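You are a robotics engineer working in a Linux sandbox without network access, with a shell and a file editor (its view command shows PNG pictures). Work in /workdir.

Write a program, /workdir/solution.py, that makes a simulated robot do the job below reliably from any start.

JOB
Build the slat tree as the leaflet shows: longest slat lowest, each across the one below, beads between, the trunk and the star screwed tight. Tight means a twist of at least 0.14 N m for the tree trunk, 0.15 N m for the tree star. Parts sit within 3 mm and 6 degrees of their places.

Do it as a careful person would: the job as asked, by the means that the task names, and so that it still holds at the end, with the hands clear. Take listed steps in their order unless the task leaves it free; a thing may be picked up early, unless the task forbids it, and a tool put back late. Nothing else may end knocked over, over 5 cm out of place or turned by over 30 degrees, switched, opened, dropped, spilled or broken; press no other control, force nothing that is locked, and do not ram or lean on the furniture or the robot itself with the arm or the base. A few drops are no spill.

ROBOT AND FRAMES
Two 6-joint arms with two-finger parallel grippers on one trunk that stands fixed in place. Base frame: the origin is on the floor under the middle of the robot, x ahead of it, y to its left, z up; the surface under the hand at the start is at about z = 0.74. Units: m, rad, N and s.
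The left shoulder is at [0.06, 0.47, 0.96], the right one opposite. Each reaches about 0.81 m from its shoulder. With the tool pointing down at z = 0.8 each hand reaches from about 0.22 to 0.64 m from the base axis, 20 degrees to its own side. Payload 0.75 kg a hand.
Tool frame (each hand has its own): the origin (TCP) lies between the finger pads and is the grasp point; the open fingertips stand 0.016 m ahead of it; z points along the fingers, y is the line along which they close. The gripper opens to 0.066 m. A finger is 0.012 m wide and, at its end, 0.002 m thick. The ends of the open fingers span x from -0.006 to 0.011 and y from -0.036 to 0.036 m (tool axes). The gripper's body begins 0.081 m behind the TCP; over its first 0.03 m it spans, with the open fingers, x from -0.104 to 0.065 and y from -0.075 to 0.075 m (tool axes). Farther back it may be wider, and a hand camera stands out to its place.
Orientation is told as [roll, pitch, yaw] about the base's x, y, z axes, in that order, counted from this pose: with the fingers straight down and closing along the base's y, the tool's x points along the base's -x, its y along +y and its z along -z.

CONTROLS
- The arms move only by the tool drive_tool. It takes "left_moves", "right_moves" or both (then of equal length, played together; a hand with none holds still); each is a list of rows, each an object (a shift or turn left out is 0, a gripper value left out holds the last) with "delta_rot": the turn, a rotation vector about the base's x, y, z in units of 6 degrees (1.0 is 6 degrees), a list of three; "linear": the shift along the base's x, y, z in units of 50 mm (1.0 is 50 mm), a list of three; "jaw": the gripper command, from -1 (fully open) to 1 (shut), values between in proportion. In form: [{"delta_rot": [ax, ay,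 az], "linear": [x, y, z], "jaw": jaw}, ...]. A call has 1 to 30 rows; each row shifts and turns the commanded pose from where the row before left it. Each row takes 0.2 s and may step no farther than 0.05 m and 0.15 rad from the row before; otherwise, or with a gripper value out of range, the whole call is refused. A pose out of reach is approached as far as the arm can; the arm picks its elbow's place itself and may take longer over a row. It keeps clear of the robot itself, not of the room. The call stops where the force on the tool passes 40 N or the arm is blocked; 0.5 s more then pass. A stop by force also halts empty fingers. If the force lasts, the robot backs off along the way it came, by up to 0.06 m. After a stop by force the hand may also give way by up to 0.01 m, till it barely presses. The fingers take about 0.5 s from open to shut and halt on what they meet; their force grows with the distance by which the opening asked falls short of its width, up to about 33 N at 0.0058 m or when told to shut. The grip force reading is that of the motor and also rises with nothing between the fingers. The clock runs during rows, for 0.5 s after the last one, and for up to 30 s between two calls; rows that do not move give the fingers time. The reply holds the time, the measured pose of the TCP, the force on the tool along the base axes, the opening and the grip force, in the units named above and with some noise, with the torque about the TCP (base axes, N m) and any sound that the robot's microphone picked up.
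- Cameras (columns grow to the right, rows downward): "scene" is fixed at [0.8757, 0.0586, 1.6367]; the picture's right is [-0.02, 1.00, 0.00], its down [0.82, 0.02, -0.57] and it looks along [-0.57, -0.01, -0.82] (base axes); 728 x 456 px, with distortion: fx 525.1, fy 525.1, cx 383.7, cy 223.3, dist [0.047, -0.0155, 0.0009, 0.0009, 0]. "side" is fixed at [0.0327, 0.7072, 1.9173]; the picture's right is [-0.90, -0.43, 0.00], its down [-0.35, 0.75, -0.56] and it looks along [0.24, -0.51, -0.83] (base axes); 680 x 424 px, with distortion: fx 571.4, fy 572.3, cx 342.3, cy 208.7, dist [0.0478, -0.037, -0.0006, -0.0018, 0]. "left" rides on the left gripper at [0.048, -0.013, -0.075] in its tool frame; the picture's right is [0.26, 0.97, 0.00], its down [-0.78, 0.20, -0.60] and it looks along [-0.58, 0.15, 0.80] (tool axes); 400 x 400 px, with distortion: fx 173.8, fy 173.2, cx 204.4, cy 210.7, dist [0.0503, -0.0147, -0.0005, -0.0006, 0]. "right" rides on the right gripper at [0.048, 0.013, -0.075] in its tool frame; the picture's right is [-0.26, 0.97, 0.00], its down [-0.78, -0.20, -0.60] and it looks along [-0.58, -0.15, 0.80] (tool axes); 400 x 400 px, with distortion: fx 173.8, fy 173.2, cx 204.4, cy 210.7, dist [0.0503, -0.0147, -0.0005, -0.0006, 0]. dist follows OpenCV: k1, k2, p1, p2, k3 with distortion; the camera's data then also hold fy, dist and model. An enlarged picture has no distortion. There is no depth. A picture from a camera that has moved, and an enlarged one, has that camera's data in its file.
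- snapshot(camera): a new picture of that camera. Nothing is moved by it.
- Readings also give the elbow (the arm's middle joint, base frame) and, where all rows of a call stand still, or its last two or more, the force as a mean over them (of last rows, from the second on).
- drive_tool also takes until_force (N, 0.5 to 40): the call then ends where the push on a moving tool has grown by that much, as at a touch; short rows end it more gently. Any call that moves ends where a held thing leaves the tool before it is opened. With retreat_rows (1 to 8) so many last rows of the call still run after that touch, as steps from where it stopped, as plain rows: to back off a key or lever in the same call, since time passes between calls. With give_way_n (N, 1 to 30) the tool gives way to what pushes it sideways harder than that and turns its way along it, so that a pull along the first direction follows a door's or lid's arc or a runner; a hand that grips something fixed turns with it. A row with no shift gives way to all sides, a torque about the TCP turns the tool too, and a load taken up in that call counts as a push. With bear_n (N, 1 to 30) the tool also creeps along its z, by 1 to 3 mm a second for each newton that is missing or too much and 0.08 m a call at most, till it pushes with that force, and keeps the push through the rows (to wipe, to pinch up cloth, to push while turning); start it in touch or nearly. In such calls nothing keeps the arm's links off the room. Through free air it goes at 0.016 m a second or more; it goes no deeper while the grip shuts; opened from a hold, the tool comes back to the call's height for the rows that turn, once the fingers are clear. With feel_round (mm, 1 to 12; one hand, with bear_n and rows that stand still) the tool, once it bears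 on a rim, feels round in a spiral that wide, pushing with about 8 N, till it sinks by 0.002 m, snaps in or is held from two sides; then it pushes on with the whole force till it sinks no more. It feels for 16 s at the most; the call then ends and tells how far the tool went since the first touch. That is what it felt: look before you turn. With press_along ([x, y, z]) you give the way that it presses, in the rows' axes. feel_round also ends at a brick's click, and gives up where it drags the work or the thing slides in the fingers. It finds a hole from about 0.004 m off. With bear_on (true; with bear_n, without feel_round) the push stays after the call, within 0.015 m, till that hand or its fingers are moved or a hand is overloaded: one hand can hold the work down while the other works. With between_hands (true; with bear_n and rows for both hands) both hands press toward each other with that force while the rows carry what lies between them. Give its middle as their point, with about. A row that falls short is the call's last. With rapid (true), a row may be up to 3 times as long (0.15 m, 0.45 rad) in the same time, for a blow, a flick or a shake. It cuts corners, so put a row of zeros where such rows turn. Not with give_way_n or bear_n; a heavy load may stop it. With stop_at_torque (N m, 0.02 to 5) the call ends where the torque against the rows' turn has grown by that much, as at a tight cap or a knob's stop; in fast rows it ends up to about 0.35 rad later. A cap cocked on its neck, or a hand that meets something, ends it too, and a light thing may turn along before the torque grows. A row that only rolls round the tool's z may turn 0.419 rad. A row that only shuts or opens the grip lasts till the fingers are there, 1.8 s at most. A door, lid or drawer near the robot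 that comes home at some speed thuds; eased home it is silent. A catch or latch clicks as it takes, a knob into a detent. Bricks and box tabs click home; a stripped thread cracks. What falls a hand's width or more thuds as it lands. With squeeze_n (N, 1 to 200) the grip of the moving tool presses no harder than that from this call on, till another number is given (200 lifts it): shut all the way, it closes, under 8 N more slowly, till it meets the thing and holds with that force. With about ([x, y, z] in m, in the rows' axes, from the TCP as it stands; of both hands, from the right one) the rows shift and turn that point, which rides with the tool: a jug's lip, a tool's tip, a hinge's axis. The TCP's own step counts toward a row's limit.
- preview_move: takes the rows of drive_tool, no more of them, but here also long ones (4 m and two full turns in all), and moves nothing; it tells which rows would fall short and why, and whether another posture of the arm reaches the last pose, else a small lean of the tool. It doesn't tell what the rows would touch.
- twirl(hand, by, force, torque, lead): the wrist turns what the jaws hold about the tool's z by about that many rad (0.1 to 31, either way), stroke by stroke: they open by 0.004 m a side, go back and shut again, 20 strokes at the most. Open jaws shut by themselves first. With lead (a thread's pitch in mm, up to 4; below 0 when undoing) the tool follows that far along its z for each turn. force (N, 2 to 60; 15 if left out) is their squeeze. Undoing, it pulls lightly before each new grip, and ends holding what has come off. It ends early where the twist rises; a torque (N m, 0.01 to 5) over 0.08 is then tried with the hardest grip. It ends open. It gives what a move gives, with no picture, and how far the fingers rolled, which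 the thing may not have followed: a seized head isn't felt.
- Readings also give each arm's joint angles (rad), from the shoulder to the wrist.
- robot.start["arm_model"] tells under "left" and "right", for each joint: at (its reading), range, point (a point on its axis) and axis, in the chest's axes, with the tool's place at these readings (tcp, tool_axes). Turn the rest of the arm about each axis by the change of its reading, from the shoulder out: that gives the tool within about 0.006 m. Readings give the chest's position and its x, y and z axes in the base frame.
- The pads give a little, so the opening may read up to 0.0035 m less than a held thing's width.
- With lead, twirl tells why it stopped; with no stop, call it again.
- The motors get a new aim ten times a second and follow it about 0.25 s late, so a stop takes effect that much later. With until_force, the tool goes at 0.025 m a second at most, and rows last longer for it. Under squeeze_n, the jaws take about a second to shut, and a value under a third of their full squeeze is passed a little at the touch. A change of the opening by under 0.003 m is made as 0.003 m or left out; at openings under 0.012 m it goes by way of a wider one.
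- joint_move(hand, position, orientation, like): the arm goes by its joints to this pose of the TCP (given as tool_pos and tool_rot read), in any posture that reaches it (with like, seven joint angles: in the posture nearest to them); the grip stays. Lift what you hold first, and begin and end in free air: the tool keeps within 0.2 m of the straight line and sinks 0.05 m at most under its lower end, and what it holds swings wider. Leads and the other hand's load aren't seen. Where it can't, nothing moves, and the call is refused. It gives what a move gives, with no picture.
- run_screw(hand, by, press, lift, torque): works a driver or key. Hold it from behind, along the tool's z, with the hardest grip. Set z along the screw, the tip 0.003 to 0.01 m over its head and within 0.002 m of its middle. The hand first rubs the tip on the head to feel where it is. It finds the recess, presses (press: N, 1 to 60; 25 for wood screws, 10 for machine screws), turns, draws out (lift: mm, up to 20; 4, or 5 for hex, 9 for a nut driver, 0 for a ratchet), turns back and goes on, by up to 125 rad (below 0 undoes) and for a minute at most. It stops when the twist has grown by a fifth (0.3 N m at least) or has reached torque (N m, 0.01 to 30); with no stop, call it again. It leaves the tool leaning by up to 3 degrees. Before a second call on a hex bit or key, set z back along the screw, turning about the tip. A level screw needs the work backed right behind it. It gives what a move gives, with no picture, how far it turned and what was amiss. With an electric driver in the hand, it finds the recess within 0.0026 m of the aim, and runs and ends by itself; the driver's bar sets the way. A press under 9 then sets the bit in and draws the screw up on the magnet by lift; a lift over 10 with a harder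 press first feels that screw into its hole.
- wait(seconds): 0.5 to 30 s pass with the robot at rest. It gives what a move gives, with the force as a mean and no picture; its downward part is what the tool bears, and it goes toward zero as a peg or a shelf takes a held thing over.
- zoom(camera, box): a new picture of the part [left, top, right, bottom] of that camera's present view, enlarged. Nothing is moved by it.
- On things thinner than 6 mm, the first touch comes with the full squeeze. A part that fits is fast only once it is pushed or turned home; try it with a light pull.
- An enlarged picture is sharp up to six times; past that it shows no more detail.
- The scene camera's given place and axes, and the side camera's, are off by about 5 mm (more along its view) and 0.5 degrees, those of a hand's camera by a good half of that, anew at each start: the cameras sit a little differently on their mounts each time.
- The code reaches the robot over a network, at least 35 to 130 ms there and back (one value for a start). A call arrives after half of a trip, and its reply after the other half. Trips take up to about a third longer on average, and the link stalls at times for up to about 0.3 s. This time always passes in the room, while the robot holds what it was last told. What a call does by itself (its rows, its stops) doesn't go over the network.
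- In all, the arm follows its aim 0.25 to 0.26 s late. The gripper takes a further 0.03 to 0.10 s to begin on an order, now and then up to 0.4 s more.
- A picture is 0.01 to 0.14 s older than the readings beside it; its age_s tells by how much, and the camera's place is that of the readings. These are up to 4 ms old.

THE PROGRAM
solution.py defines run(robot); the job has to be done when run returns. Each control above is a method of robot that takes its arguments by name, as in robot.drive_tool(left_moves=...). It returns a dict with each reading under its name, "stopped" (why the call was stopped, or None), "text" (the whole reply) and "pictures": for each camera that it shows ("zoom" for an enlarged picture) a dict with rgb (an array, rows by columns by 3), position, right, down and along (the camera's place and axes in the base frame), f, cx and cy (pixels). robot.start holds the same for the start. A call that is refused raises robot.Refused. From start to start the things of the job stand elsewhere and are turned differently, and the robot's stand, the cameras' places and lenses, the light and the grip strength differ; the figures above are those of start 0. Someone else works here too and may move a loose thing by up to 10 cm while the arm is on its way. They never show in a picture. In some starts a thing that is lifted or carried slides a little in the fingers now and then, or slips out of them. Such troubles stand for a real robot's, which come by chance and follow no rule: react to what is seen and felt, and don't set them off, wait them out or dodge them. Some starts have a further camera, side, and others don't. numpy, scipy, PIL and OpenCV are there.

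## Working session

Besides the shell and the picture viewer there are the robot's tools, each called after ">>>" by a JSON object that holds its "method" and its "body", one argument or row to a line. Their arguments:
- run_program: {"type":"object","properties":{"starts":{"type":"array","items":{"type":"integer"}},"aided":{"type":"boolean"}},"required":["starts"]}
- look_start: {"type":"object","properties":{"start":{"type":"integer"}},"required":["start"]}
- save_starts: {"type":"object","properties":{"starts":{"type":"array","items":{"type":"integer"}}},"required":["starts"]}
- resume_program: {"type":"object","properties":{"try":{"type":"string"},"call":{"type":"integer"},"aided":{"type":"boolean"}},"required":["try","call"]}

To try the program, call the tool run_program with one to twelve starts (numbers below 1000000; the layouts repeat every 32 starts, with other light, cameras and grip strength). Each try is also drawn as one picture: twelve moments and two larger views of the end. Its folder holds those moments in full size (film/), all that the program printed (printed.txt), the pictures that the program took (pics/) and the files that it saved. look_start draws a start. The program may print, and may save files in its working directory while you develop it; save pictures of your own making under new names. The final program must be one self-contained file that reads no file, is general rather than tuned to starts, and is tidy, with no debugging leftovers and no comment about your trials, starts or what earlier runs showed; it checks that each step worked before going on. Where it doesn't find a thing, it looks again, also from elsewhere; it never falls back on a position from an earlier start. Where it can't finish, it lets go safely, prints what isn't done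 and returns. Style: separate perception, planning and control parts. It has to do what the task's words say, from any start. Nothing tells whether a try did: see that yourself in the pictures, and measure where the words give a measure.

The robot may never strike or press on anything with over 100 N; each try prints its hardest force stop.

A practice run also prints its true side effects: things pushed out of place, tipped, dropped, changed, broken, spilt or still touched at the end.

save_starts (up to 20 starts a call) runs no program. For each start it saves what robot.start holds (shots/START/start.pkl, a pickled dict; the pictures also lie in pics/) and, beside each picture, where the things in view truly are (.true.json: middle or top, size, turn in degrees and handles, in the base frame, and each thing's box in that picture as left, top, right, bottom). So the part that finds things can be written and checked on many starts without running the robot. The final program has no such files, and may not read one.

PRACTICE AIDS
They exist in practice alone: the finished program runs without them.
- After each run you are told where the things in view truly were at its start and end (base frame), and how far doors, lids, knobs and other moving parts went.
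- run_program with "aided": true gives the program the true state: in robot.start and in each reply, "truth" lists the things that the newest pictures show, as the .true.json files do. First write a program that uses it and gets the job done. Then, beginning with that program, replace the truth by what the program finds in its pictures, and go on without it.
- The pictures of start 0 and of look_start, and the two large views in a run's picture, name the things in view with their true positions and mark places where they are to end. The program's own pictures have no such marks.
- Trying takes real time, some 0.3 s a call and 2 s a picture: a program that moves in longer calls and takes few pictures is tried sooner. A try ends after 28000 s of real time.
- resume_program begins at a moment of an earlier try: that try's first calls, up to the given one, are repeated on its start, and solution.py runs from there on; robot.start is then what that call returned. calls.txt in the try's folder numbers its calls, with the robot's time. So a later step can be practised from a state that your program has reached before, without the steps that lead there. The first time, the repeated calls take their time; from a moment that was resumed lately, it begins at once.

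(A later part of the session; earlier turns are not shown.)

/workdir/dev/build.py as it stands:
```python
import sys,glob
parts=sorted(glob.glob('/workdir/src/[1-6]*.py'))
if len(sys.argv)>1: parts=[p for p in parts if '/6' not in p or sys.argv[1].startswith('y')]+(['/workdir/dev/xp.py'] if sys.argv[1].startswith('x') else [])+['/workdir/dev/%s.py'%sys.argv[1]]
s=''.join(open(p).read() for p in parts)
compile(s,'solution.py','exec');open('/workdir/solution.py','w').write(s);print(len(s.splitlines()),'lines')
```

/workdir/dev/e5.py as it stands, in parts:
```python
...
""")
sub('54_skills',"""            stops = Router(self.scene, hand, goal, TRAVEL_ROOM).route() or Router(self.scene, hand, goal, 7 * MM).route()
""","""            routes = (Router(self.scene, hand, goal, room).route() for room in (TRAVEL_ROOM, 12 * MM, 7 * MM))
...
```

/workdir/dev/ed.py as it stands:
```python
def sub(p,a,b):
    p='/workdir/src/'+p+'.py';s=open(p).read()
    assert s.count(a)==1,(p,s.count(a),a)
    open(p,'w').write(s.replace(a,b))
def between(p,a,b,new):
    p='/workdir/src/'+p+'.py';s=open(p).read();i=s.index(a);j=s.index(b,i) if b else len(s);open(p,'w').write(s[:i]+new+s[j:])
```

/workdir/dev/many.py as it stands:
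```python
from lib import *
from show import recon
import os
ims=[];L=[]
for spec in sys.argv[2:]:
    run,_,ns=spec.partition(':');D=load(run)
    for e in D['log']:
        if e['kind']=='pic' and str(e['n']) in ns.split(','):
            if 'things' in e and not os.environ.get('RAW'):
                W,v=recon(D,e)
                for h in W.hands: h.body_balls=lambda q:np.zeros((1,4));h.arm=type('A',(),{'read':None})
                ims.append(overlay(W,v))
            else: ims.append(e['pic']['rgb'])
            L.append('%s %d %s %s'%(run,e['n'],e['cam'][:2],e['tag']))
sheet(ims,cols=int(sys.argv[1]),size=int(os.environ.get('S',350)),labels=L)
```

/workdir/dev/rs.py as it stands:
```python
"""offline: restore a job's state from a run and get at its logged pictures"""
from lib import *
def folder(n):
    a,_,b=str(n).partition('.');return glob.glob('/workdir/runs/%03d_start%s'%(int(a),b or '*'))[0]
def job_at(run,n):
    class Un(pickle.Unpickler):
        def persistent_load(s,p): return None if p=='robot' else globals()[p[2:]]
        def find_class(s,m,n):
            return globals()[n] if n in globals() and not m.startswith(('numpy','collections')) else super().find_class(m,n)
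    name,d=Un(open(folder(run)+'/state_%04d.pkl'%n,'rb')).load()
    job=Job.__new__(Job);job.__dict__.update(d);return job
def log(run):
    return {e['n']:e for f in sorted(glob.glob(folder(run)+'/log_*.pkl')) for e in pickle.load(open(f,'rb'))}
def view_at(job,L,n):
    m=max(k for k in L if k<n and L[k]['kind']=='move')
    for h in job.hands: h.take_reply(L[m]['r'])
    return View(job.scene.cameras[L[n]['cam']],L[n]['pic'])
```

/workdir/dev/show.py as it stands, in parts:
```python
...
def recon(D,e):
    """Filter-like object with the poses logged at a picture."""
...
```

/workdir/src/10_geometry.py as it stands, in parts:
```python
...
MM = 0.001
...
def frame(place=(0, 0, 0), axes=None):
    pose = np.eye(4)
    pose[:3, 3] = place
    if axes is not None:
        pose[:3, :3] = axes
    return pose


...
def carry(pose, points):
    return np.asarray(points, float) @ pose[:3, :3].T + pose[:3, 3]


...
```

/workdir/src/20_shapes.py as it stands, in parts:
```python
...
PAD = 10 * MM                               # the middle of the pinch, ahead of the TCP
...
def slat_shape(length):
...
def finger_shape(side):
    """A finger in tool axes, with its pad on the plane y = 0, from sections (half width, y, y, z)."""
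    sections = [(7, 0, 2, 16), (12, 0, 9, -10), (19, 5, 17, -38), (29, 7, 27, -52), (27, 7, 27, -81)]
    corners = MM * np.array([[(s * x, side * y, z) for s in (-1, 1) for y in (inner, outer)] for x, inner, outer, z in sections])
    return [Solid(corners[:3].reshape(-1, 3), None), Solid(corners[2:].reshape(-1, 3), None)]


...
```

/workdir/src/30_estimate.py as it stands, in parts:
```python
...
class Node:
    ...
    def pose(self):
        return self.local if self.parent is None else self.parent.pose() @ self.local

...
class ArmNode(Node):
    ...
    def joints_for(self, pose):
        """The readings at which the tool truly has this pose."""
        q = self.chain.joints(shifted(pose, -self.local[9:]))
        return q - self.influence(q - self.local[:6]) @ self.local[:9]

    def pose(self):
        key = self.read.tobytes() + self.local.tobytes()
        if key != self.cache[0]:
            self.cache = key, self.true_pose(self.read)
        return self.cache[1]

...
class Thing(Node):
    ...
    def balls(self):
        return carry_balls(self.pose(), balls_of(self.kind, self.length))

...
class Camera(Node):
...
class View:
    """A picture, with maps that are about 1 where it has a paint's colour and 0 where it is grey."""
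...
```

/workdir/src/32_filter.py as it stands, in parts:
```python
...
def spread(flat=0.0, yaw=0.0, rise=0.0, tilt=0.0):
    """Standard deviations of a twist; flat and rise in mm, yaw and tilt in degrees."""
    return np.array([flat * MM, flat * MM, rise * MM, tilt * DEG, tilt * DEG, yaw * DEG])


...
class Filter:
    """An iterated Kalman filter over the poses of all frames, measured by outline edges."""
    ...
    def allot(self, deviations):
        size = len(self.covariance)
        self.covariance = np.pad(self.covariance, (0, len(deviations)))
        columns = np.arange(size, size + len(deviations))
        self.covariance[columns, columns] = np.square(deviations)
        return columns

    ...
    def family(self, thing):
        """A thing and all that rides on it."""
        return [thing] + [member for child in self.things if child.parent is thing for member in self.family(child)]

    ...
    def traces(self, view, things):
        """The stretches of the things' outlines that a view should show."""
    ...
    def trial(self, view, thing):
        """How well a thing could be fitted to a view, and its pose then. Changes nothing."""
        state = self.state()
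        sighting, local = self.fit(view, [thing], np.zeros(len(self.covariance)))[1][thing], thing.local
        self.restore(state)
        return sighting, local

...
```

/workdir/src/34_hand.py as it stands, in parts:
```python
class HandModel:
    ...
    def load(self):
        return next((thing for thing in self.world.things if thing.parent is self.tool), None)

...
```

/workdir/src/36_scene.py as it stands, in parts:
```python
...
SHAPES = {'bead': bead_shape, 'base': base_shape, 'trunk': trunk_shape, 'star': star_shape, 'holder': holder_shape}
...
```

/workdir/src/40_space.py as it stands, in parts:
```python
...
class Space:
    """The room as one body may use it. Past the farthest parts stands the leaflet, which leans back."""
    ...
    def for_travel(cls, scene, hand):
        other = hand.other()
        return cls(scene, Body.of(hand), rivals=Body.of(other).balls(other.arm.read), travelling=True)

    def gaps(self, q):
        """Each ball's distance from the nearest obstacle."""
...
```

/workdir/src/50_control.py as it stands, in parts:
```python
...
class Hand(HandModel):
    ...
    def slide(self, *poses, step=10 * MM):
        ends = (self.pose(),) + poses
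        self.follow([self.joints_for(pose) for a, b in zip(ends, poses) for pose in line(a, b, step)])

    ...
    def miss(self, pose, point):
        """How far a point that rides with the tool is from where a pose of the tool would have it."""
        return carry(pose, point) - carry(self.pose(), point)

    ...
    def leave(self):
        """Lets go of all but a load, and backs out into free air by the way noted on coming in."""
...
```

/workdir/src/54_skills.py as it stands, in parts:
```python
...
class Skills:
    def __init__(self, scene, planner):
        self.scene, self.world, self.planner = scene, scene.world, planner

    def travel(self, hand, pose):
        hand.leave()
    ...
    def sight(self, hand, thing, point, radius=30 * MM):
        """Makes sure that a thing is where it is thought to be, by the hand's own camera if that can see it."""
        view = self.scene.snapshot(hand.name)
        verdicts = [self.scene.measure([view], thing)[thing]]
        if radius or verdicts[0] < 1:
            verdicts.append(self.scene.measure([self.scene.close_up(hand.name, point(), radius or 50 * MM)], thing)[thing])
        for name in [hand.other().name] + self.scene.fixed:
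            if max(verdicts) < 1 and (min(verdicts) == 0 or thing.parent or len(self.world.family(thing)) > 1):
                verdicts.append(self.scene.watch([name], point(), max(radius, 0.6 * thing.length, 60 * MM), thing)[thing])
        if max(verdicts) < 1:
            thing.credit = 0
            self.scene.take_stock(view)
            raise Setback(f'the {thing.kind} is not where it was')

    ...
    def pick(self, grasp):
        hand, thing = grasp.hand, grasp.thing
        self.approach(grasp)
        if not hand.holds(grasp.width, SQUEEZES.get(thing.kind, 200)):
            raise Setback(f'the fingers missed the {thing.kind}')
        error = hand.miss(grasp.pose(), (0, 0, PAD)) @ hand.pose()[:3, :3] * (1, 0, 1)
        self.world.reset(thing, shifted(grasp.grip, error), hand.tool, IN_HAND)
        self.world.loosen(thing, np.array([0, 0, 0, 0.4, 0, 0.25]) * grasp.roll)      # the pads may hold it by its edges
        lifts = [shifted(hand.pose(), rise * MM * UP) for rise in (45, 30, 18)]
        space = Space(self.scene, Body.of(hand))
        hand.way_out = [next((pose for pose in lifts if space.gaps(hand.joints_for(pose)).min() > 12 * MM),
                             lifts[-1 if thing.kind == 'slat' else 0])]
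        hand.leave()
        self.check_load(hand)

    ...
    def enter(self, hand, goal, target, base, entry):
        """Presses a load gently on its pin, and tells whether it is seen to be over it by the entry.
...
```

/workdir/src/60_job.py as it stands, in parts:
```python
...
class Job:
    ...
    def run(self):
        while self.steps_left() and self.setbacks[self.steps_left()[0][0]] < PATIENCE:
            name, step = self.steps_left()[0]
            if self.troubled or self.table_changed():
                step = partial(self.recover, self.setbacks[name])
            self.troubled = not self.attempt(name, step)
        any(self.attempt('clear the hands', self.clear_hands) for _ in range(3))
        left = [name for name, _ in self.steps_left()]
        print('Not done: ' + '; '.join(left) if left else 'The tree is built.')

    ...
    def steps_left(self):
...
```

```bash
cd /workdir/dev; S=480 python many.py 3 48.271:797,798,816,817,835,811; grep -n "\. ri " ../runs/048_start271/trace.txt | tail -22 | cut -c1-110; cat ../src/34_hand.py | sed -n 1,40p; grep -n "class ArmNode" -A48 ../src/3[02]*.py | cut -d- -f3- | cut -c1-170
```

```text
437: 595   940    . ri 0.1mm 0.1deg ho7 ba8 sl7? be9 be9 st7 0.2s
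441: 598   944    . ri 0.3mm 0.2deg ho8 ba9 sl9 sl9 sl9 sl9 be9 TR4 0.5s
464: 628   979   . ri 0.6mm 0.1deg HO5 ba9 sl9 sl8 sl9 sl9 sl9 be9 tr9 0.5s
531: 714  1094    . ri 0.2mm 0.0deg HO4 BA1 be9 0.4s
532: 716  1096    . ri 0.2mm 0.0deg HO4 be9 0.3s
534: 722  1105    . ri 0.0mm 0.0deg HO5 ba9 be9 0.3s
541: 725  1112    . ri 0.4mm 0.1deg HO5 ba7 sl9 sl9 sl9 sl9 sl9 sl9 be9 0.5s
560: 750  1140   . ri 1.0mm 0.1deg HO5 ba8 sl9 sl9 sl9 sl9 sl9 sl9 be9 tr9 0.6s
615: 797  1214    . ri 0.0mm 0.0deg HO2 BA4 ST5 0.8s
619: 798  1214    . ri 0.0mm 0.0deg HO2 BA4 ST5 0.8s
638: 816  1240    . ri 0.1mm 0.1deg HO3 ba6 ST3 0.2s
642: 817  1240    . ri 0.0mm 0.0deg HO3 ba7 ST3 0.2s
661: 835  1265    . ri 0.0mm 0.0deg HO2 BA2 ST4 0.6s
665: 836  1265    . ri 0.0mm 0.0deg HO2 BA2 ST4 0.7s
684: 854  1292    . ri 0.0mm 0.0deg HO3 BA1 ST5 0.6s
688: 855  1292    . ri 0.0mm 0.0deg HO3 BA1 ST5 0.7s
707: 873  1320    . ri 0.0mm 0.0deg HO3 BA3 ST4 0.6s
711: 874  1320    . ri 0.0mm 0.0deg HO3 BA3 ST4 0.6s
730: 892  1346    . ri 0.1mm 0.0deg HO2 ba7 ST3 0.2s
734: 893  1346    . ri 0.0mm 0.0deg HO2 ba7 ST3 0.2s
753: 911  1372    . ri 0.0mm 0.0deg HO3 BA5 ST4 0.9s
757: 912  1372    . ri 0.0mm 0.0deg HO3 BA5 ST4 0.9s

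class HandModel:
    """What is known of one hand: the arm's errors, the tool, its camera and its fingers."""

    PLAY = spread(0.5, 0.15, 0.5, 0.15)     # what the arm's model leaves unexplained

    def __init__(self, world, name, start):
        chest = frame(start['chest position'], np.array(start['chest axes'], float).T)
        model = start['arm_model'][name]
        self.world, self.name, self.gap = world, name, FULL_GAP
        self.side = 1 if name == 'left' else -1
        self.chain = Chain(model, chest)
        self.arm = world.enter(ArmNode(world.allot(ArmNode.SPREAD), self.chain))
        self.tool = world.enter(Node(world.allot(self.PLAY), np.eye(4), self.arm))
        self.fingers = [Thing('finger', finger_shape(side), None, np.eye(4), self.tool) for side in (-1, 1)]
        self.reading = None
        self.take_reply(start)
        picture = start['pictures'][name]
        mount = inverse(self.reading) @ given_pose(picture)
        self.camera = world.enter(Camera(name, world.allot(spread(2.5, 0.4, 3.5, 0.4)), mount, self.tool, picture))

    def take_reply(self, reply):
        axes = Rotation.from_euler('xyz', reply[self.name + '_tool_rot']).as_matrix() @ POINTING_DOWN
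        reading = frame(reply[self.name + '_tool_pos'], axes)
        if self.reading is not None:
            self.fade_play(inverse(self.reading) @ reading)
        self.reading, self.arm.read, self.gap = reading, self.chain.joints(reading), reply[self.name + '_finger_gap']
        for side, finger in zip((-1, 1), self.fingers):
            finger.local = frame((0, side * self.gap / 2, 0))

    def fade_play(self, step):
        """The farther the tool has gone, the less is left of what was learnt about its play."""
        way = max(0.0, norm(step[:3, 3]) + 0.15 * norm(turn_vector(step[:3, :3])) - 0.7 * MM)
        kept, columns, play = np.exp(-way / 0.12), self.tool.columns, self.tool.local
        self.tool.local = frame(kept * play[:3, 3], turn(kept * turn_vector(play[:3, :3])))
        self.world.covariance[columns] *= kept
        self.world.covariance[:, columns] *= kept
        self.world.loosen(self.tool, self.PLAY * np.sqrt(1 - kept ** 2))

    def body_balls(self, q):
../src/30_estimate.py:37:class ArmNode(Node):
    """The tool's true pose: the joints as read, plus their offsets and their sag under gravity."""

    SPREAD = np.r_[np.array([1.5, 2, 2.5, 3, 3, 4]) * DEG, np.array([1, 1, 0.5]) * DEG, [1 * MM] * 3]

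    def __init__(self, columns, chain):
        super().__init__(columns, np.zeros(len(self.SPREAD)))
        self.chain, self.read, self.cache = chain, None, (None, None)

    @staticmethod
    def influence(q):
        result = np.hstack([np.eye(6), np.zeros((6, 3))])
        forearm = np.cos(q[1] + q[2])
        tool = forearm * np.cos(q[4]) - np.sin(q[1] + q[2]) * np.sin(q[4]) * np.cos(q[3])
        result[1, 6] = 0.7 * np.cos(q[1]) + 0.5 * forearm + 0.1 * tool - 0.8
        result[2, 7] = forearm + 0.2 * tool - 0.9
        result[4, 8] = tool
        return result

    def true_pose(self, q):
        return shifted(self.chain.pose(q + self.influence(q) @ self.local[:9]), self.local[9:])

    def joints_for(self, pose):
        """The readings at which the tool truly has this pose."""
        q = self.chain.joints(shifted(pose, -self.local[9:]))
        return q - self.influence(q - self.local[:6]) @ self.local[:9]

    def pose(self):
        key = self.read.tobytes() + self.local.tobytes()
        if key != self.cache[0]:
            self.cache = key, self.true_pose(self.read)
        return self.cache[1]

    def twists(self, size):
        result, influence = np.zeros((6, size)), self.influence(self.read)
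        joints = self.chain.twists(self.read + influence @ self.local[:9])
        result[:, self.columns] = np.hstack([joints @ influence, np.eye(6)[:, :3]])
        return result

    def assign(self, value, error):
        self.local = value + error


class Thing(Node):
    def __init__(self, kind, shape, columns, local, parent=None, length=0.0):
        super().__init__(columns, local, parent)
        self.kind = kind
        self.reshape(shape, length)
        self.credit, self.witnesses = 1, set()      # how often, and by which cameras, it was confirmed
```

View /workdir/dev/a.png

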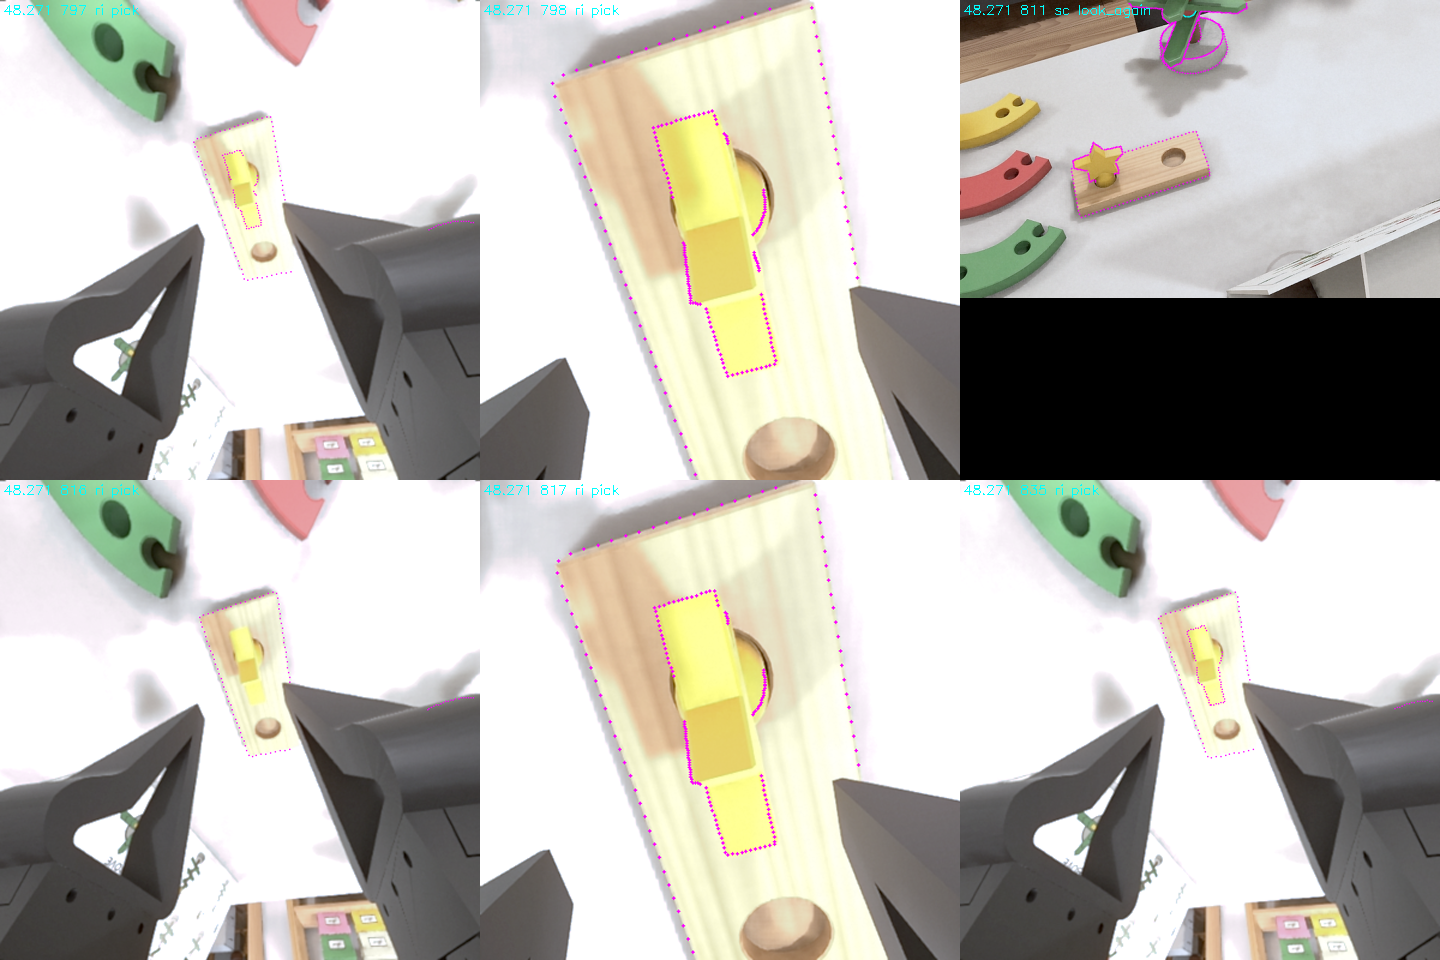

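```bash
cd /workdir/dev; grep -n "^class View" -A62 ../src/30_estimate.py | cut -d- -f2- | cut -c1-190; cat > ov1.py <<'EOF'
from rs import *
job=job_at('48.271',792);L=log('48.271');v=view_at(job,L,798)
print(v.rgb.shape,v.camera.white)
for n,(x,y) in dict(star_top=(215,135),star_low=(262,335),star_side=(240,260),star_edge=(190,150),holder=(330,200),holder2=(200,330),holder3=(300,80),holder_shade=(140,170),table=(430,150)).items():
    p=(np.array([x,y])*v.rgb.shape[0]/480).astype(int);print(n,v.rgb[p[1],p[0]],{k:round(float(m[p[1],p[0]]),2) for k,m in v.maps.items()})
EOF
python ov1.py
```

```text
177:class View:
    """A picture, with maps that are about 1 where it has a paint's colour and 0 where it is grey."""

    TINTS = ('green', 'red', 'yellow', 'wood')

    def __init__(self, camera, picture):
        self.camera, self.lens = camera, Lens(picture)
        self.rgb = (picture['rgb'] / camera.white).astype(np.float32)
        clipped = np.clip((picture['rgb'].astype(np.float32) - 240) / 10, 0, 1)     # taken to be as bright as the other channels
        self.rgb += clipped * (self.rgb.max(-1, keepdims=True) - self.rgb)
        self.smooth = cv2.GaussianBlur(self.rgb, (0, 0), 0.7)
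        red, green, blue = np.moveaxis(np.log(self.smooth + 6), -1, 0)
        a, b = red - green, green - blue
        yellow = np.minimum(np.minimum((b - a) / 0.33, b / 0.6), (a + 0.08) / 0.2)
        self.maps = {'green': np.minimum(-a / 0.28, (b + 0.08) / 0.3), 'red': (a - np.abs(b)) / 0.6, 'yellow': yellow,
                     'wood': np.minimum(np.minimum(a / 0.22, b / 0.27), np.minimum(1.5 - 5 * (b - a), 1.0 - 10 * (a - b))),
                     'stone': np.minimum(1.3 - 6 * np.hypot(a, b), (green - 3.3) / 0.8)}
        self.maps['brown'] = np.minimum(np.minimum(a / 0.18, b / 0.08), 2 - 3.5 * (a - b))
        self.maps = {paint: np.clip(values, 0, 1) for paint, values in self.maps.items()}

    def pixels(self, points):
        return self.lens.pixels(carry(inverse(self.camera.pose()), points))

    def slopes(self, points):
        """Pixels per metre, as an array of points by 2 by 3."""
        steps = self.pixels(points[:, None] + 1e-5 * np.vstack([np.eye(3), np.zeros(3)]))
        return ((steps[:, :3] - steps[:, 3:]) / 1e-5).transpose(0, 2, 1)

    def on_level(self, pixels, z):
        """Where the rays through pixels meet a height; far away for those that never do."""
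        pose = self.camera.pose()
        rays = self.lens.rays(pixels) @ pose[:3, :3].T
        return pose[:3, 3] + rays * ((z - pose[2, 3]) / np.minimum(rays[..., 2], -1e-3))[..., None]

    def paint(self, name, pixels):
        return sample(self.maps[name], pixels)

    def find_edges(self, paint, pixels, normals, reach):
        """For outline points: how far along its normal the picture has each edge, and whether it has one."""
        steps = np.arange(-np.ceil(reach.max()) - 3, np.ceil(reach.max()) + 3.1, 0.5)
        lines = pixels[:, None] + normals[:, None] * steps[None, :, None]
        rows, inner = np.arange(len(pixels)), np.arange(6, len(steps) - 7)
        nearness = np.where(np.abs(steps[inner]) <= reach[:, None], np.exp(-(steps[inner] / reach[:, None]) ** 2), 0)
        if paint in self.TINTS:
            painted = self.paint(paint, lines)
            painted = painted > np.clip(0.55 * painted.max(1, keepdims=True), 0.22, 0.5)      # glare pales a paint
            score = nearness * (painted[:, inner] & ~painted[:, inner + 1] & ~painted[:, inner + 4])
            best = inner[score.argmax(1)]
            colours = sample(self.rgb, lines[rows[:, None], best[:, None] + np.arange(-6, 7)])
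            # Only the hue that the ground lacks is measured, so shadows beside the edge have no say.
            ground = colours[:, 10:].mean(1) + 1
            hue = colours[:, :4].mean(1) + 1
            hue -= ground * ((hue * ground).sum(1) / (ground ** 2).sum(1))[:, None]
            tint = np.einsum('nsc,nc->ns', colours, hue / (np.linalg.norm(hue, axis=1)[:, None] + 1e-6))
            peak = tint[:, :7].argmax(1)
            inside, outside = tint[rows, peak], tint[:, 10:].mean(1)
            cover = np.clip((tint - outside[:, None]) / np.maximum(inside - outside, 1)[:, None], 0, 1)
            cover[np.arange(13) < peak[:, None]] = 1
            offset = steps[best - 6] + 0.5 * (cover.sum(1) - 0.5)
            found = (score.max(1) > 0) & (inside - outside > 4)
        else:
            colours = sample(self.smooth, lines)
            change = colours[:, 2:] - colours[:, :-2]
(400, 400, 3) [1.13 1.   0.84]
star_top [255.   255.   116.27] {'green': -0.0, 'red': 0.0, 'yellow': 0.4, 'wood': 0.0, 'stone': 0.0, 'brown': 0.0}
star_low [255.   255.   128.13] {'green': -0.0, 'red': 0.0, 'yellow': 0.4, 'wood': 0.0, 'stone': 0.0, 'brown': 0.0}
star_side [224.43 201.    78.3 ] {'green': 0.0, 'red': 0.0, 'yellow': 0.94, 'wood': 0.0, 'stone': 0.0, 'brown': 0.6}
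star_edge [224.43 206.    78.3 ] {'green': 0.0, 'red': 0.0, 'yellow': 0.81, 'wood': 0.0, 'stone': 0.0, 'brown': 0.45}
holder [235.   235.   199.32] {'green': -0.0, 'red': 0.0, 'yellow': 0.27, 'wood': 0.0, 'stone': 0.34, 'brown': 0.0}
holder2 [254.   254.   219.49] {'green': -0.0, 'red': 0.0, 'yellow': 0.24, 'wood': 0.0, 'stone': 0.44, 'brown': 0.0}
holder3 [239.   239.   202.88] {'green': -0.0, 'red': 0.0, 'yellow': 0.27, 'wood': 0.0, 'stone': 0.33, 'brown': 0.0}
holder_shade [220.01 180.   136.44] {'green': 0.0, 'red': 0.0, 'yellow': 0.2, 'wood': 0.88, 'stone': 0.0, 'brown': 1.0}
table [301.35 301.35 301.35] {'green': -0.0, 'red': 0.0, 'yellow': 0.0, 'wood': 0.0, 'stone': 1.0, 'brown': 0.0}
```

```bash
cd /workdir/dev; cat > e.py <<'EOF'
from ed import *
sub('30_estimate','''        a, b = red - green, green - blue
''','''        a, b = red - green, green - blue
        a += cv2.GaussianBlur(clipped[..., 0], (0, 0), 0.7) * np.maximum(np.minimum(0.6 * b, 0.2) - a, 0)       # warm tints lose red first
''')
sub('54_skills','''        self.scene, self.world, self.planner = scene, scene.world, planner
''','''        self.scene, self.world, self.planner = scene, scene.world, planner
        self.dazzled = False        # whether other cameras may overrule a hand's own about a loose thing
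''')
sub('54_skills','''(min(verdicts) == 0 or thing.parent or len(self.world.family(thing)) > 1)''','''(min(verdicts) == 0 or self.dazzled or thing.parent or len(self.world.family(thing)) > 1)''')
sub('60_job','''            name, step = self.steps_left()[0]
''','''            name, step = self.steps_left()[0]
            self.skills.dazzled = self.setbacks[name] > 2
''')
EOF
python e.py; cat show.py | head -30; cat > ov2.py <<'EOF'
from lib import *
from show import recon
import lib,collections,re
src=open('/workdir/src/30_estimate.py').read()
old=re.sub(r'\n +a \+= cv2.GaussianBlur\(clipped.*','',src);G=dict(vars(lib));exec(old,G);Old=G['View']
res=collections.defaultdict(list)
for r in sys.argv[1:]:
    D=load(r);E=[e for e in D['log'] if e['kind']=='pic' and 'things' in e and (e['pic']['rgb'][...,0]>245).mean()>.03]
    for e in E[::max(1,len(E)//25)]:
        W,v=recon(D,e)
        for h in W.hands: h.body_balls=lambda q:np.zeros((1,4));h.arm=type('A',(),{'read':None})
        o=Old(v.camera,e['pic'])
        for t in W.things:
            if t.kind in('star','holder','trunk','base'):
                out=[]
                for view in (o,v):
                    f=[]
                    for tr in W.traces(view,[t]):
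                        P=carry(t.pose(),tr.points)
                        if len(P): f.append((tr,P))
                    out.append(f)
                res[t.kind].append((r,e['n'],o,v,W,t))
    print(r,len(E))
EOF
grep -n "def trial" -A12 ../src/32_filter.py
```

```text
from lib import *
def recon(D,e):
    """Filter-like object with the poses logged at a picture."""
    W=Filter();shp=dict(bead=bead_shape,base=base_shape,trunk=trunk_shape,star=star_shape,holder=holder_shape)
    for k,L,p in e['things']: W.things.append(Thing(k,slat_shape(L) if k=='slat' else shp[k](),None,p,None,L))
    c=Camera(e['cam'],None,e['campose'],None,e['pic']);c.white=e['white']
    class H: pass
    for p,g in e['tools']:
        h=H();h.tool=None;h.fingers=[Thing('finger',finger_shape(s),None,p@frame((0,s*g/2,0))) for s in(-1,1)];W.hands.append(h)
    return W,View(c,e['pic'])
if __name__=='__main__':
    D=load(sys.argv[1]);tags=sys.argv[2].split(',');P=[e for e in D['log'] if e['kind']=='pic' and 'things' in e and (e['tag'] in tags or str(e['n']) in tags)]
    ims=[]
    for e in P:
        W,v=recon(D,e);ims.append(overlay(W,v,things=[] if 'raw' in sys.argv else None,fingers='f' in sys.argv))
    print(len(ims));sheet(ims,size=int(__import__('os').environ.get('S',330)),cols=int(sys.argv[3]) if len(sys.argv)>3 else 4,labels=['%s %s %d'%(e['cam'],e['tag'],e['n']) for e in P])
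289:    def trial(self, view, thing):
290-        """How well a thing could be fitted to a view, and its pose then. Changes nothing."""
291-        state = self.state()
292-        sighting, local = self.fit(view, [thing], np.zeros(len(self.covariance)))[1][thing], thing.local
293-        self.restore(state)
294-        return sighting, local
295-
296-    def update(self, view, things):
297-        """Takes in a view. Things that it doesn't show where they should be have no say."""
298-        state, sightings, things = self.state(), {}, list(things)
299-        while things:
300-            covariance, found = self.fit(view, things, self.search(view, things))
301-            sightings.update(found)
```

```bash
cd /workdir/dev; cat > ov2.py <<'EOF'
from lib import *
import lib,collections,re
src=open('/workdir/src/30_estimate.py').read()
old=re.sub(r'\n +a \+= cv2.GaussianBlur\(clipped.*','',src);G=dict(vars(lib));exec(old,G);Old=G['View']
res=collections.defaultdict(list)
for r in sys.argv[1:]:
    D=load(r);E=[e for e in D['log'] if e['kind']=='pic' and 'things' in e and (e['pic']['rgb'][...,0]>245).mean()>.03]
    E=E[::max(1,len(E)//14)]+[e for e in E if any(k=='star' for k,_,_ in e['things']) and e['cam']=='right' and e['tag'] in('pick','thread')][-8:]
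    for e in E:
        W=Filter()
        for k,L,p in e['things']: W.enter(Thing(k,slat_shape(L) if k=='slat' else SHAPES[k](),W.allot(spread(.5,.5)),p,None,L))
        c=W.enter(Camera(e['cam'],W.allot(spread(.1,.02)),e['campose'],None,e['pic']));c.white=e['white']
        class H: pass
        for p,g in e['tools']:
            h=H();h.tool=None;h.fingers=[Thing('finger',finger_shape(s),None,p@frame((0,s*g/2,0))) for s in(-1,1)];W.hands.append(h)
            h.body_balls=lambda q:np.zeros((1,4));h.arm=type('A',(),{'read':None})
        o,v=Old(c,e['pic']),View(c,e['pic'])
        for t in W.things:
            if t.kind!='bead':
                a=W.trial(o,t)[0]
                if a.points>=15: res[t.kind].append((a.share,W.trial(v,t)[0].share,r,e['n']))
for k,R in res.items():
    A=np.array([x[:2] for x in R]);d=A[:,1]-A[:,0]
    print(k,len(A),'mean',A.mean(0).round(3),'low',(A<.6).sum(0),'better',(d>.05).sum(),'worse',[(round(x[0],2),round(x[1],2))+x[2:] for x in R if x[1]<x[0]-.05][:6])
print([(round(x[0],2),round(x[1],2),x[3]) for x in res['star'] if x[2]=='48.271'])
EOF
(timeout 570 python ov2.py 48.271 48.26{3,4,5,6,7,8} 48.27{0,2,3,4,5} > /tmp/o1 2>&1 & timeout 570 python ov2.py 46.248 46.25{2,3,4,5,6,7,9} 46.26{0,1,2} > /tmp/o2 2>&1; wait); cat /tmp/o1 /tmp/o2
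```

```text
holder 159 mean [0.9  0.96] low [17  4] better 21 worse []
base 144 mean [0.89 0.89] low [4 4] better 0 worse []
slat 549 mean [0.95 0.95] low [12 12] better 0 worse []
star 130 mean [0.86 0.9 ] low [10  1] better 17 worse [(np.float64(0.9), np.float64(0.84), '48.266', 870)]
trunk 83 mean [0.87 0.88] low [4 2] better 4 worse []
[(np.float64(0.92), np.float64(0.92), 4), (np.float64(0.89), np.float64(0.9), 48), (np.float64(0.5), np.float64(0.92), 125), (np.float64(0.9), np.float64(0.9), 472), (np.float64(0.54), np.float64(0.97), 892), (np.float64(0.62), np.float64(0.98), 835), (np.float64(0.36), np.float64(0.76), 836), (np.float64(0.58), np.float64(0.98), 854), (np.float64(0.37), np.float64(0.73), 855), (np.float64(0.34), np.float64(0.77), 874), (np.float64(0.54), np.float64(0.97), 892), (np.float64(0.36), np.float64(0.72), 893), (np.float64(0.37), np.float64(0.8), 912)]
slat 540 mean [0.96 0.96] low [13 11] better 2 worse []
holder 139 mean [0.94 0.95] low [5 5] better 10 worse [(np.float64(0.27), np.float64(0.21), '46.255', 766)]
base 125 mean [0.9 0.9] low [2 2] better 0 worse []
star 111 mean [0.91 0.91] low [1 1] better 0 worse []
trunk 93 mean [0.84 0.84] low [9 9] better 1 worse []
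[]
```

```bash
cd /workdir; grep -n "!!" -B22 -A6 runs/048_start275/trace.txt | cut -c1-150 | tail -34; grep -n "SETBACK" -B8 -A2 runs/048_start266/trace.txt | cut -c1-150
```

```text
105- 153   237   put_aside left
106- 154   240   put_aside right
107- 154   240   look_again
108- 158   243    . sc 0.3mm 0.0deg sl9 sl9 sl7 sl9 sl6 sl6 be9 ba9 0.3s
--
746- 892  1377   regrip G(right star lean0 off0 c0.00) base 3.14
747- 894  1378    . ri 0.2mm 0.2deg ho9 sl9 sl9 sl9 sl9 sl9 sl9 st8 ba6 0.4s
748- 895  1381    roll -3.14 False 0.01 q6 -0.74
749- 896  1381    . ri 0.3mm 0.1deg sl9 sl9 sl9 sl9 sl9 sl9 st9 ba9 0.3s
750- 897  1383    holds (True, 0.0112)
751- 900  1383   . lez 0.0mm 0.0deg ho9 sl9 sl9 sl9 sl9 be8 tr9 ba8 0.3s
752- 900  1383   . riz 0.3mm 0.0deg sl9 sl9 sl9 sl9 sl9 sl9 st9 ba9 0.3s
753- 900  1383   . siz 0.0mm 0.0deg ho7 sl9 sl9 sl9 sl9 sl8 sl9 be9 st7 ba8 0.7s
754- 900  1383   measure_slats -2.0/-2.0 -0.8/1.2 -0.7/0.2 -2.1/-1.4 -2.7/-0.7
755- 901  1386   press right [  0.   0. -10.] lag [ -0.2  -0.4 -10.1] z 987.7
756- 902  1393   roll 3.15 False 0.03 q6 2.41
757- 903  1394   stroke (False, 0.01, 'q6 2.41', 'z 175.6')
758- 903  1394   regrip G(right star lean0 off0 c0.00) base 3.14
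759- 905  1396    . ri 0.2mm 0.2deg ho9 sl9 sl9 sl9 sl9 sl9 sl9 st7 ba7 0.4s
760- 906  1398    roll -3.14 False 0.0 q6 -0.74
761- 907  1398    . ri 0.1mm 0.0deg sl9 sl9 sl9 sl9 sl9 sl8 st9 ba9 0.4s
762- 908  1400    holds (True, 0.0115)
763- 911  1400   . lez 0.0mm 0.0deg ho9 sl9 sl9 sl9 sl9 be8 tr9 ba8 0.3s
764- 911  1400   . riz 0.1mm 0.0deg sl9 sl9 sl9 sl9 sl9 sl9 st9 ba9 0.3s
765- 911  1400   . siz 0.0mm 0.0deg ho6 sl8 sl9 sl9 sl9 sl8 sl9 be9 st7 ba9 0.7s
766- 911  1400   measure_slats -1.9/-1.9 -0.7/1.2 -0.6/0.1 -2.2/-1.6 -3.0/-0.8
767- 912  1403   press right [  0.   0. -10.] lag [ -0.1   0.2 -10. ] z 986.7
768: 913  1410   !! stopped in row 23 (right hand): the torque grew by the amount asked; the commanded pose is now the measured one []
769- 913  1410   roll 3.14 True -0.06 q6 1.69
770- 914  1412   press left [ -0.4   3.6 -12. ] lag [ -2.1   4.  -11.6] z 780.3
771- 915  1414   press left [ -0.4   3.6 -12. ] lag [ -4.5   8.3 -23.1] z 779.8
772- 916  1416   press right [  0.  -0. -10.] lag [-0.4 -0.3 -9.9] z 985.9
773- 917  1417   roll 0.04 False 0.17 q6 1.69
774- 918  1418   roll 0.04 False 0.28 q6 1.73
291- 414   673    . lez 0.2mm 0.0deg sl6! sl8 0.1s
292- 414   673      again le sl9!(53)
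293- 414   673      REFIT slat165 1.5mm 2.5deg
294- 414   673      again le sl8(64)
295- 414   673      again le sl8(65)
296- 414   673      REFIT slat165 1.5mm 8.6deg
297- 414   673    = ('gap 22.8', 'in hand', '[ 2.7 -0.5 -0.8]', '[ 0.5 11.6  0.6]')
298- 414   673   put_aside left
299: 414   673    SETBACK there is no place to lay the slat down
300- 414   673  recover 1
301- 414   673   put_aside left
```

```bash
cd /workdir; sed -n 56,106p runs/048_start275/trace.txt | cut -c1-160
```

```text
  96   159   set_down right
  98   159    . scz 0.4mm 0.0deg ba8 sl9 sl9 sl9 be9 BE4 be9 0.5s
  98   159    . siz 0.9mm 0.1deg ba9 sl9? sl9 sl9 sl9 SL3 sl9 be9 be9 be9 be9 0.6s
 100   162    . ri 0.1mm 0.0deg ba9 be9 0.1s
 104   170    press right [-0.  -0.  -4.8] lag [ 0.1 -0.3 -3.9] z 740.9
 108   175    . ri 0.3mm 0.0deg ba9 sl9 sl7 sl9? be9 0.2s
 108   175  set_trunk
 108   175   pick G(right trunk lean15 off0 c0.13)
 111   180    . ri 0.8mm 0.3deg ho9 sl9 sl8 st6 tr9 0.2s
 112   180    . riz 0.2mm 0.0deg ho9 tr8 0.1s
 114   183    . ri 0.3mm 0.1deg ho9 sl6 st7 tr9 0.2s
 118   189    holds (True, 0.0047)
 121   191    . lez 0.4mm 0.2deg ho9 st8 tr9 0.2s
 121   191    . siz 0.4mm 0.0deg ho9 be9 st9 tr7 0.2s
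 122   191    . ri 0.5mm 0.1deg ho9 sl7 st6 tr9 0.2s
 123   191    . riz 0.5mm 0.1deg ho9 st6 tr8 0.2s
 123   191    = ('gap 4.7', 'in hand', '[ 0.4  0.1 -1.9]', '[-0.1  0.3  0.1]')
 123   191   hold_down left base -1.49 0.977
 126   199    . le 4.7mm 0.8deg ho9 BA2 sl8 be9 be6 be6 BE0 tr9 0.4s
 126   199      again le BA2(-69)
 127   199    . lez 0.2mm 0.1deg BA2 BE0 be7 BE2 0.5s
 127   199      again le BA2(-109)
 127   199    . le 0.1mm 0.0deg ho9 BA2 sl9 be9 be6 be6 BE0 tr9 0.3s
 127   199    SETBACK the base is not where it was
 127   199  recover 0
 127   199   put_aside right
 129   210   look_again
 133   215    . sc 0.3mm 0.0deg ho9 sl9 sl9 sl9 sl9 sl6 sl9 be9 be8 be9 be9 be9 st8 tr9 0.3s
 133   215    . si 0.3mm 0.0deg ho9 sl9? sl6 sl9 sl6 sl8 sl9 be9 be9 be9 be9 be9 st7 tr8 ba9 0.4s
 134   215    . scz 0.3mm 0.0deg ho9 sl9 sl9 sl9 be9 be9 be9 be9 be9 st9 tr9 ba9 0.2s
 135   215    . scz 0.6mm 0.0deg sl9 sl9 sl9 sl9 sl9 sl9 be9 be9 ba9 0.2s
 136   215    . scz 0.1mm 0.0deg ho9 sl9 sl9 sl9 be9 be9 be9 be9 be9 st9 tr9 ba8 0.3s
 137   215    . scz 0.4mm 0.0deg sl9 sl9 sl9 sl9 sl9 sl9 be9 be9 be9 ba9 0.3s
 137   215    = holder(3,4) slat140(3,3) slat90(3,4) slat65(3,3) slat190(3,4) slat115(3,3) slat165(3,4) bead(3,4) bead(3,4) bead(3,4) bead(3,4) bead(3,3) star(3
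 137   215  place_base
 137   215   pick G(left base lean25 off0 c0.22)
 140   224    . le 1.4mm 0.3deg ho9 be9 be9 be9 be9 st7 tr9 ba9 0.2s
 141   224    . lez 0.5mm 0.1deg be9 be9 ba8 0.1s
 143   227    . le 0.3mm 0.1deg ho9 be9 be8 st8 tr9 ba9 0.3s
 147   232    holds (True, 0.0071)
 149   234    . le 0.2mm 0.1deg be9 be6 be9 tr9 ba8 0.2s
 150   234    . lez 0.0mm 0.0deg ba9 0.1s
 150   234    = ('gap 7.1', 'in hand', '[-0.9 -0.2  1. ]', '[ 0.  -1.5 -0.1]')
 150   234   set_down left
 152   234    . scz 0.1mm 0.0deg ho9 sl9 sl9 sl9 be9 be9 be7 ba9 0.2s
 152   234    . siz 0.3mm 0.0deg ho9 sl9? sl8 sl9 sl9 sl9 be9 be9 be9 be9 be9 tr9 ba9 0.4s
 153   237    !! stopped in row 3 (left hand): the force on the tool passed its limit at 40 N (the readings are from after the stop); the commanded pose is now 
 153   237    SETBACK the left hand was stopped: stopped in row 3 (left hand): the force on the tool passed its limit at 40 N (the readings are from after the s
 153   237  recover 1
 153   237   put_aside left
 154   240   put_aside right
```

```bash
cd /workdir/dev; cat > fs1.py <<'EOF'
from rs import *
L=log('48.275')
for n in range(147,156):
    e=L[n]
    if e['kind']=='move':
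        R=e['r'];k=[a for a in e['args'] if a.endswith('moves')][0];print(n,k,len(e['args'][k]),np.round(np.array(R['left_tool_pos'])*1000),R['left_tool_rot'],R['left_contact_force'],R['left_finger_gap'],np.round(np.array(R['right_tool_pos'])*1000))
        if R['stopped']: print([np.round(np.array(m.get('linear',0))*50,1) for m in e['args'][k]][:8])
for n in (150,152,158):
    print(n,[(t['name'][-5:],np.round(np.array(t['centre'])*1000).astype(int).tolist()) for t in L[n]['truth'] if t['name'][-4:] in('base','bead','lder','runk')])
job=job_at('48.275',153);h=job.left
for g in (job.left,job.right):
    sp=Space.for_travel(job.scene,g);G=sp.gaps(g.arm.read);k=G.argsort()[:4];print(g.name,k,len(G),G[k]*1000,np.round(sp.body.balls(g.arm.read)[k]*1000))
EOF
python fs1.py; S=420 python many.py 3 48.275:149,151,152
```

```text
147 left_moves 1 [ 364. -114.  793.] [-0.089, -0.435, -0.953] [-6.4, 12.1, 2.3] 0.0071 [ 469. -223.  934.]
148 left_moves 7 [ 360. -107.  807.] [-0.082, -0.38, -0.958] [5.2, -10.9, -13.3] 0.0071 [ 469. -223.  934.]
153 left_moves 12 [ 357. -101.  796.] [-0.078, -0.361, -0.96] [-8.1, 13.3, -2.4] 0.0071 [ 468. -223.  935.]
[array([-1.5,  3.6, -5.4]), array([-0.9,  3.7,  1.5]), array([-1.6,  6.1,  2.2]), array([-2.4,  8.4,  2.6]), array([-3.2, 10.2,  2.7]), array([-3.7, 11.1,  2.5]), array([-3.8, 10.8,  2. ]), array([-3.3,  9. ,  1.4])]
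154 left_moves 10 [488.  18. 816.] [-0.085, -0.417, -0.944] [13.0, -11.9, -7.6] 0.0071 [ 468. -223.  935.]
155 left_moves 4 [486.  17. 825.] [-0.077, -0.414, -0.953] [8.2, -6.7, -8.8] 0.0071 [ 468. -223.  935.]
150 [(' base', [362, -109, 773]), (' bead', [270, -185, 747]), (' bead', [369, -206, 747]), (' bead', [322, -233, 747]), (' bead', [433, -152, 747]), (' bead', [392, -242, 747]), ('trunk', [469, -224, 877]), ('older', [527, -253, 748])]
152 [(' base', [362, -109, 773]), (' bead', [270, -185, 747]), (' bead', [369, -206, 747]), (' bead', [322, -233, 747]), (' bead', [433, -152, 747]), (' bead', [392, -242, 747]), ('trunk', [469, -224, 877]), ('older', [527, -253, 748])]
158 [(' base', [487, 13, 792]), (' bead', [270, -185, 747]), (' bead', [369, -206, 747]), (' bead', [322, -233, 747]), (' bead', [433, -152, 747]), (' bead', [392, -242, 747]), ('trunk', [467, -226, 864]), ('older', [527, -253, 748])]
left [64 73 65 72] 74 [-13.74 -13.4  -13.39 -12.5 ] [[ 376. -128.  754.   16.]
 [ 356. -132.  755.   16.]
 [ 390. -113.  755.   16.]
 [ 338. -124.  755.   16.]]
right [64 65 66 67] 73 [23.4  37.39 52.74 52.78] [[ 472. -220.  794.   15.]
 [ 471. -220.  808.   15.]
 [ 471. -220.  829.    7.]
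 [ 471. -220.  844.    7.]]
```

View /workdir/dev/a.png

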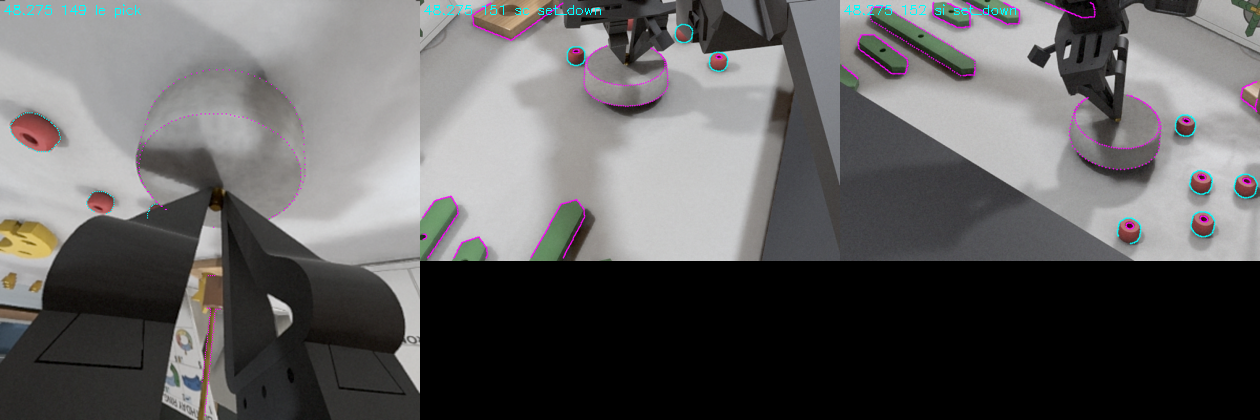

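```bash
cd /workdir/dev; cat > e.py <<'EOF'
from ed import *
sub('54_skills','''        hand.way_out = [next((pose for pose in lifts if space.gaps(hand.joints_for(pose)).min() > 12 * MM),
                             lifts[-1 if thing.kind == 'slat' else 0])]
        hand.leave()
''','''        lift = next((pose for pose in lifts if space.gaps(hand.joints_for(pose)).min() > 12 * MM), lifts[-1 if thing.kind == 'slat' else 0])
        hand.way_out = [lift]
        hand.leave()
        if hand.miss(lift, (0, 0, PAD))[2] > 15 * MM:       # the arm sags under the stone
            hand.slide(lift)
''')
EOF
python e.py; python build.py y1; rm -rf src_bak13; cp -r ../src src_bak13
```

```text
2934 lines
```

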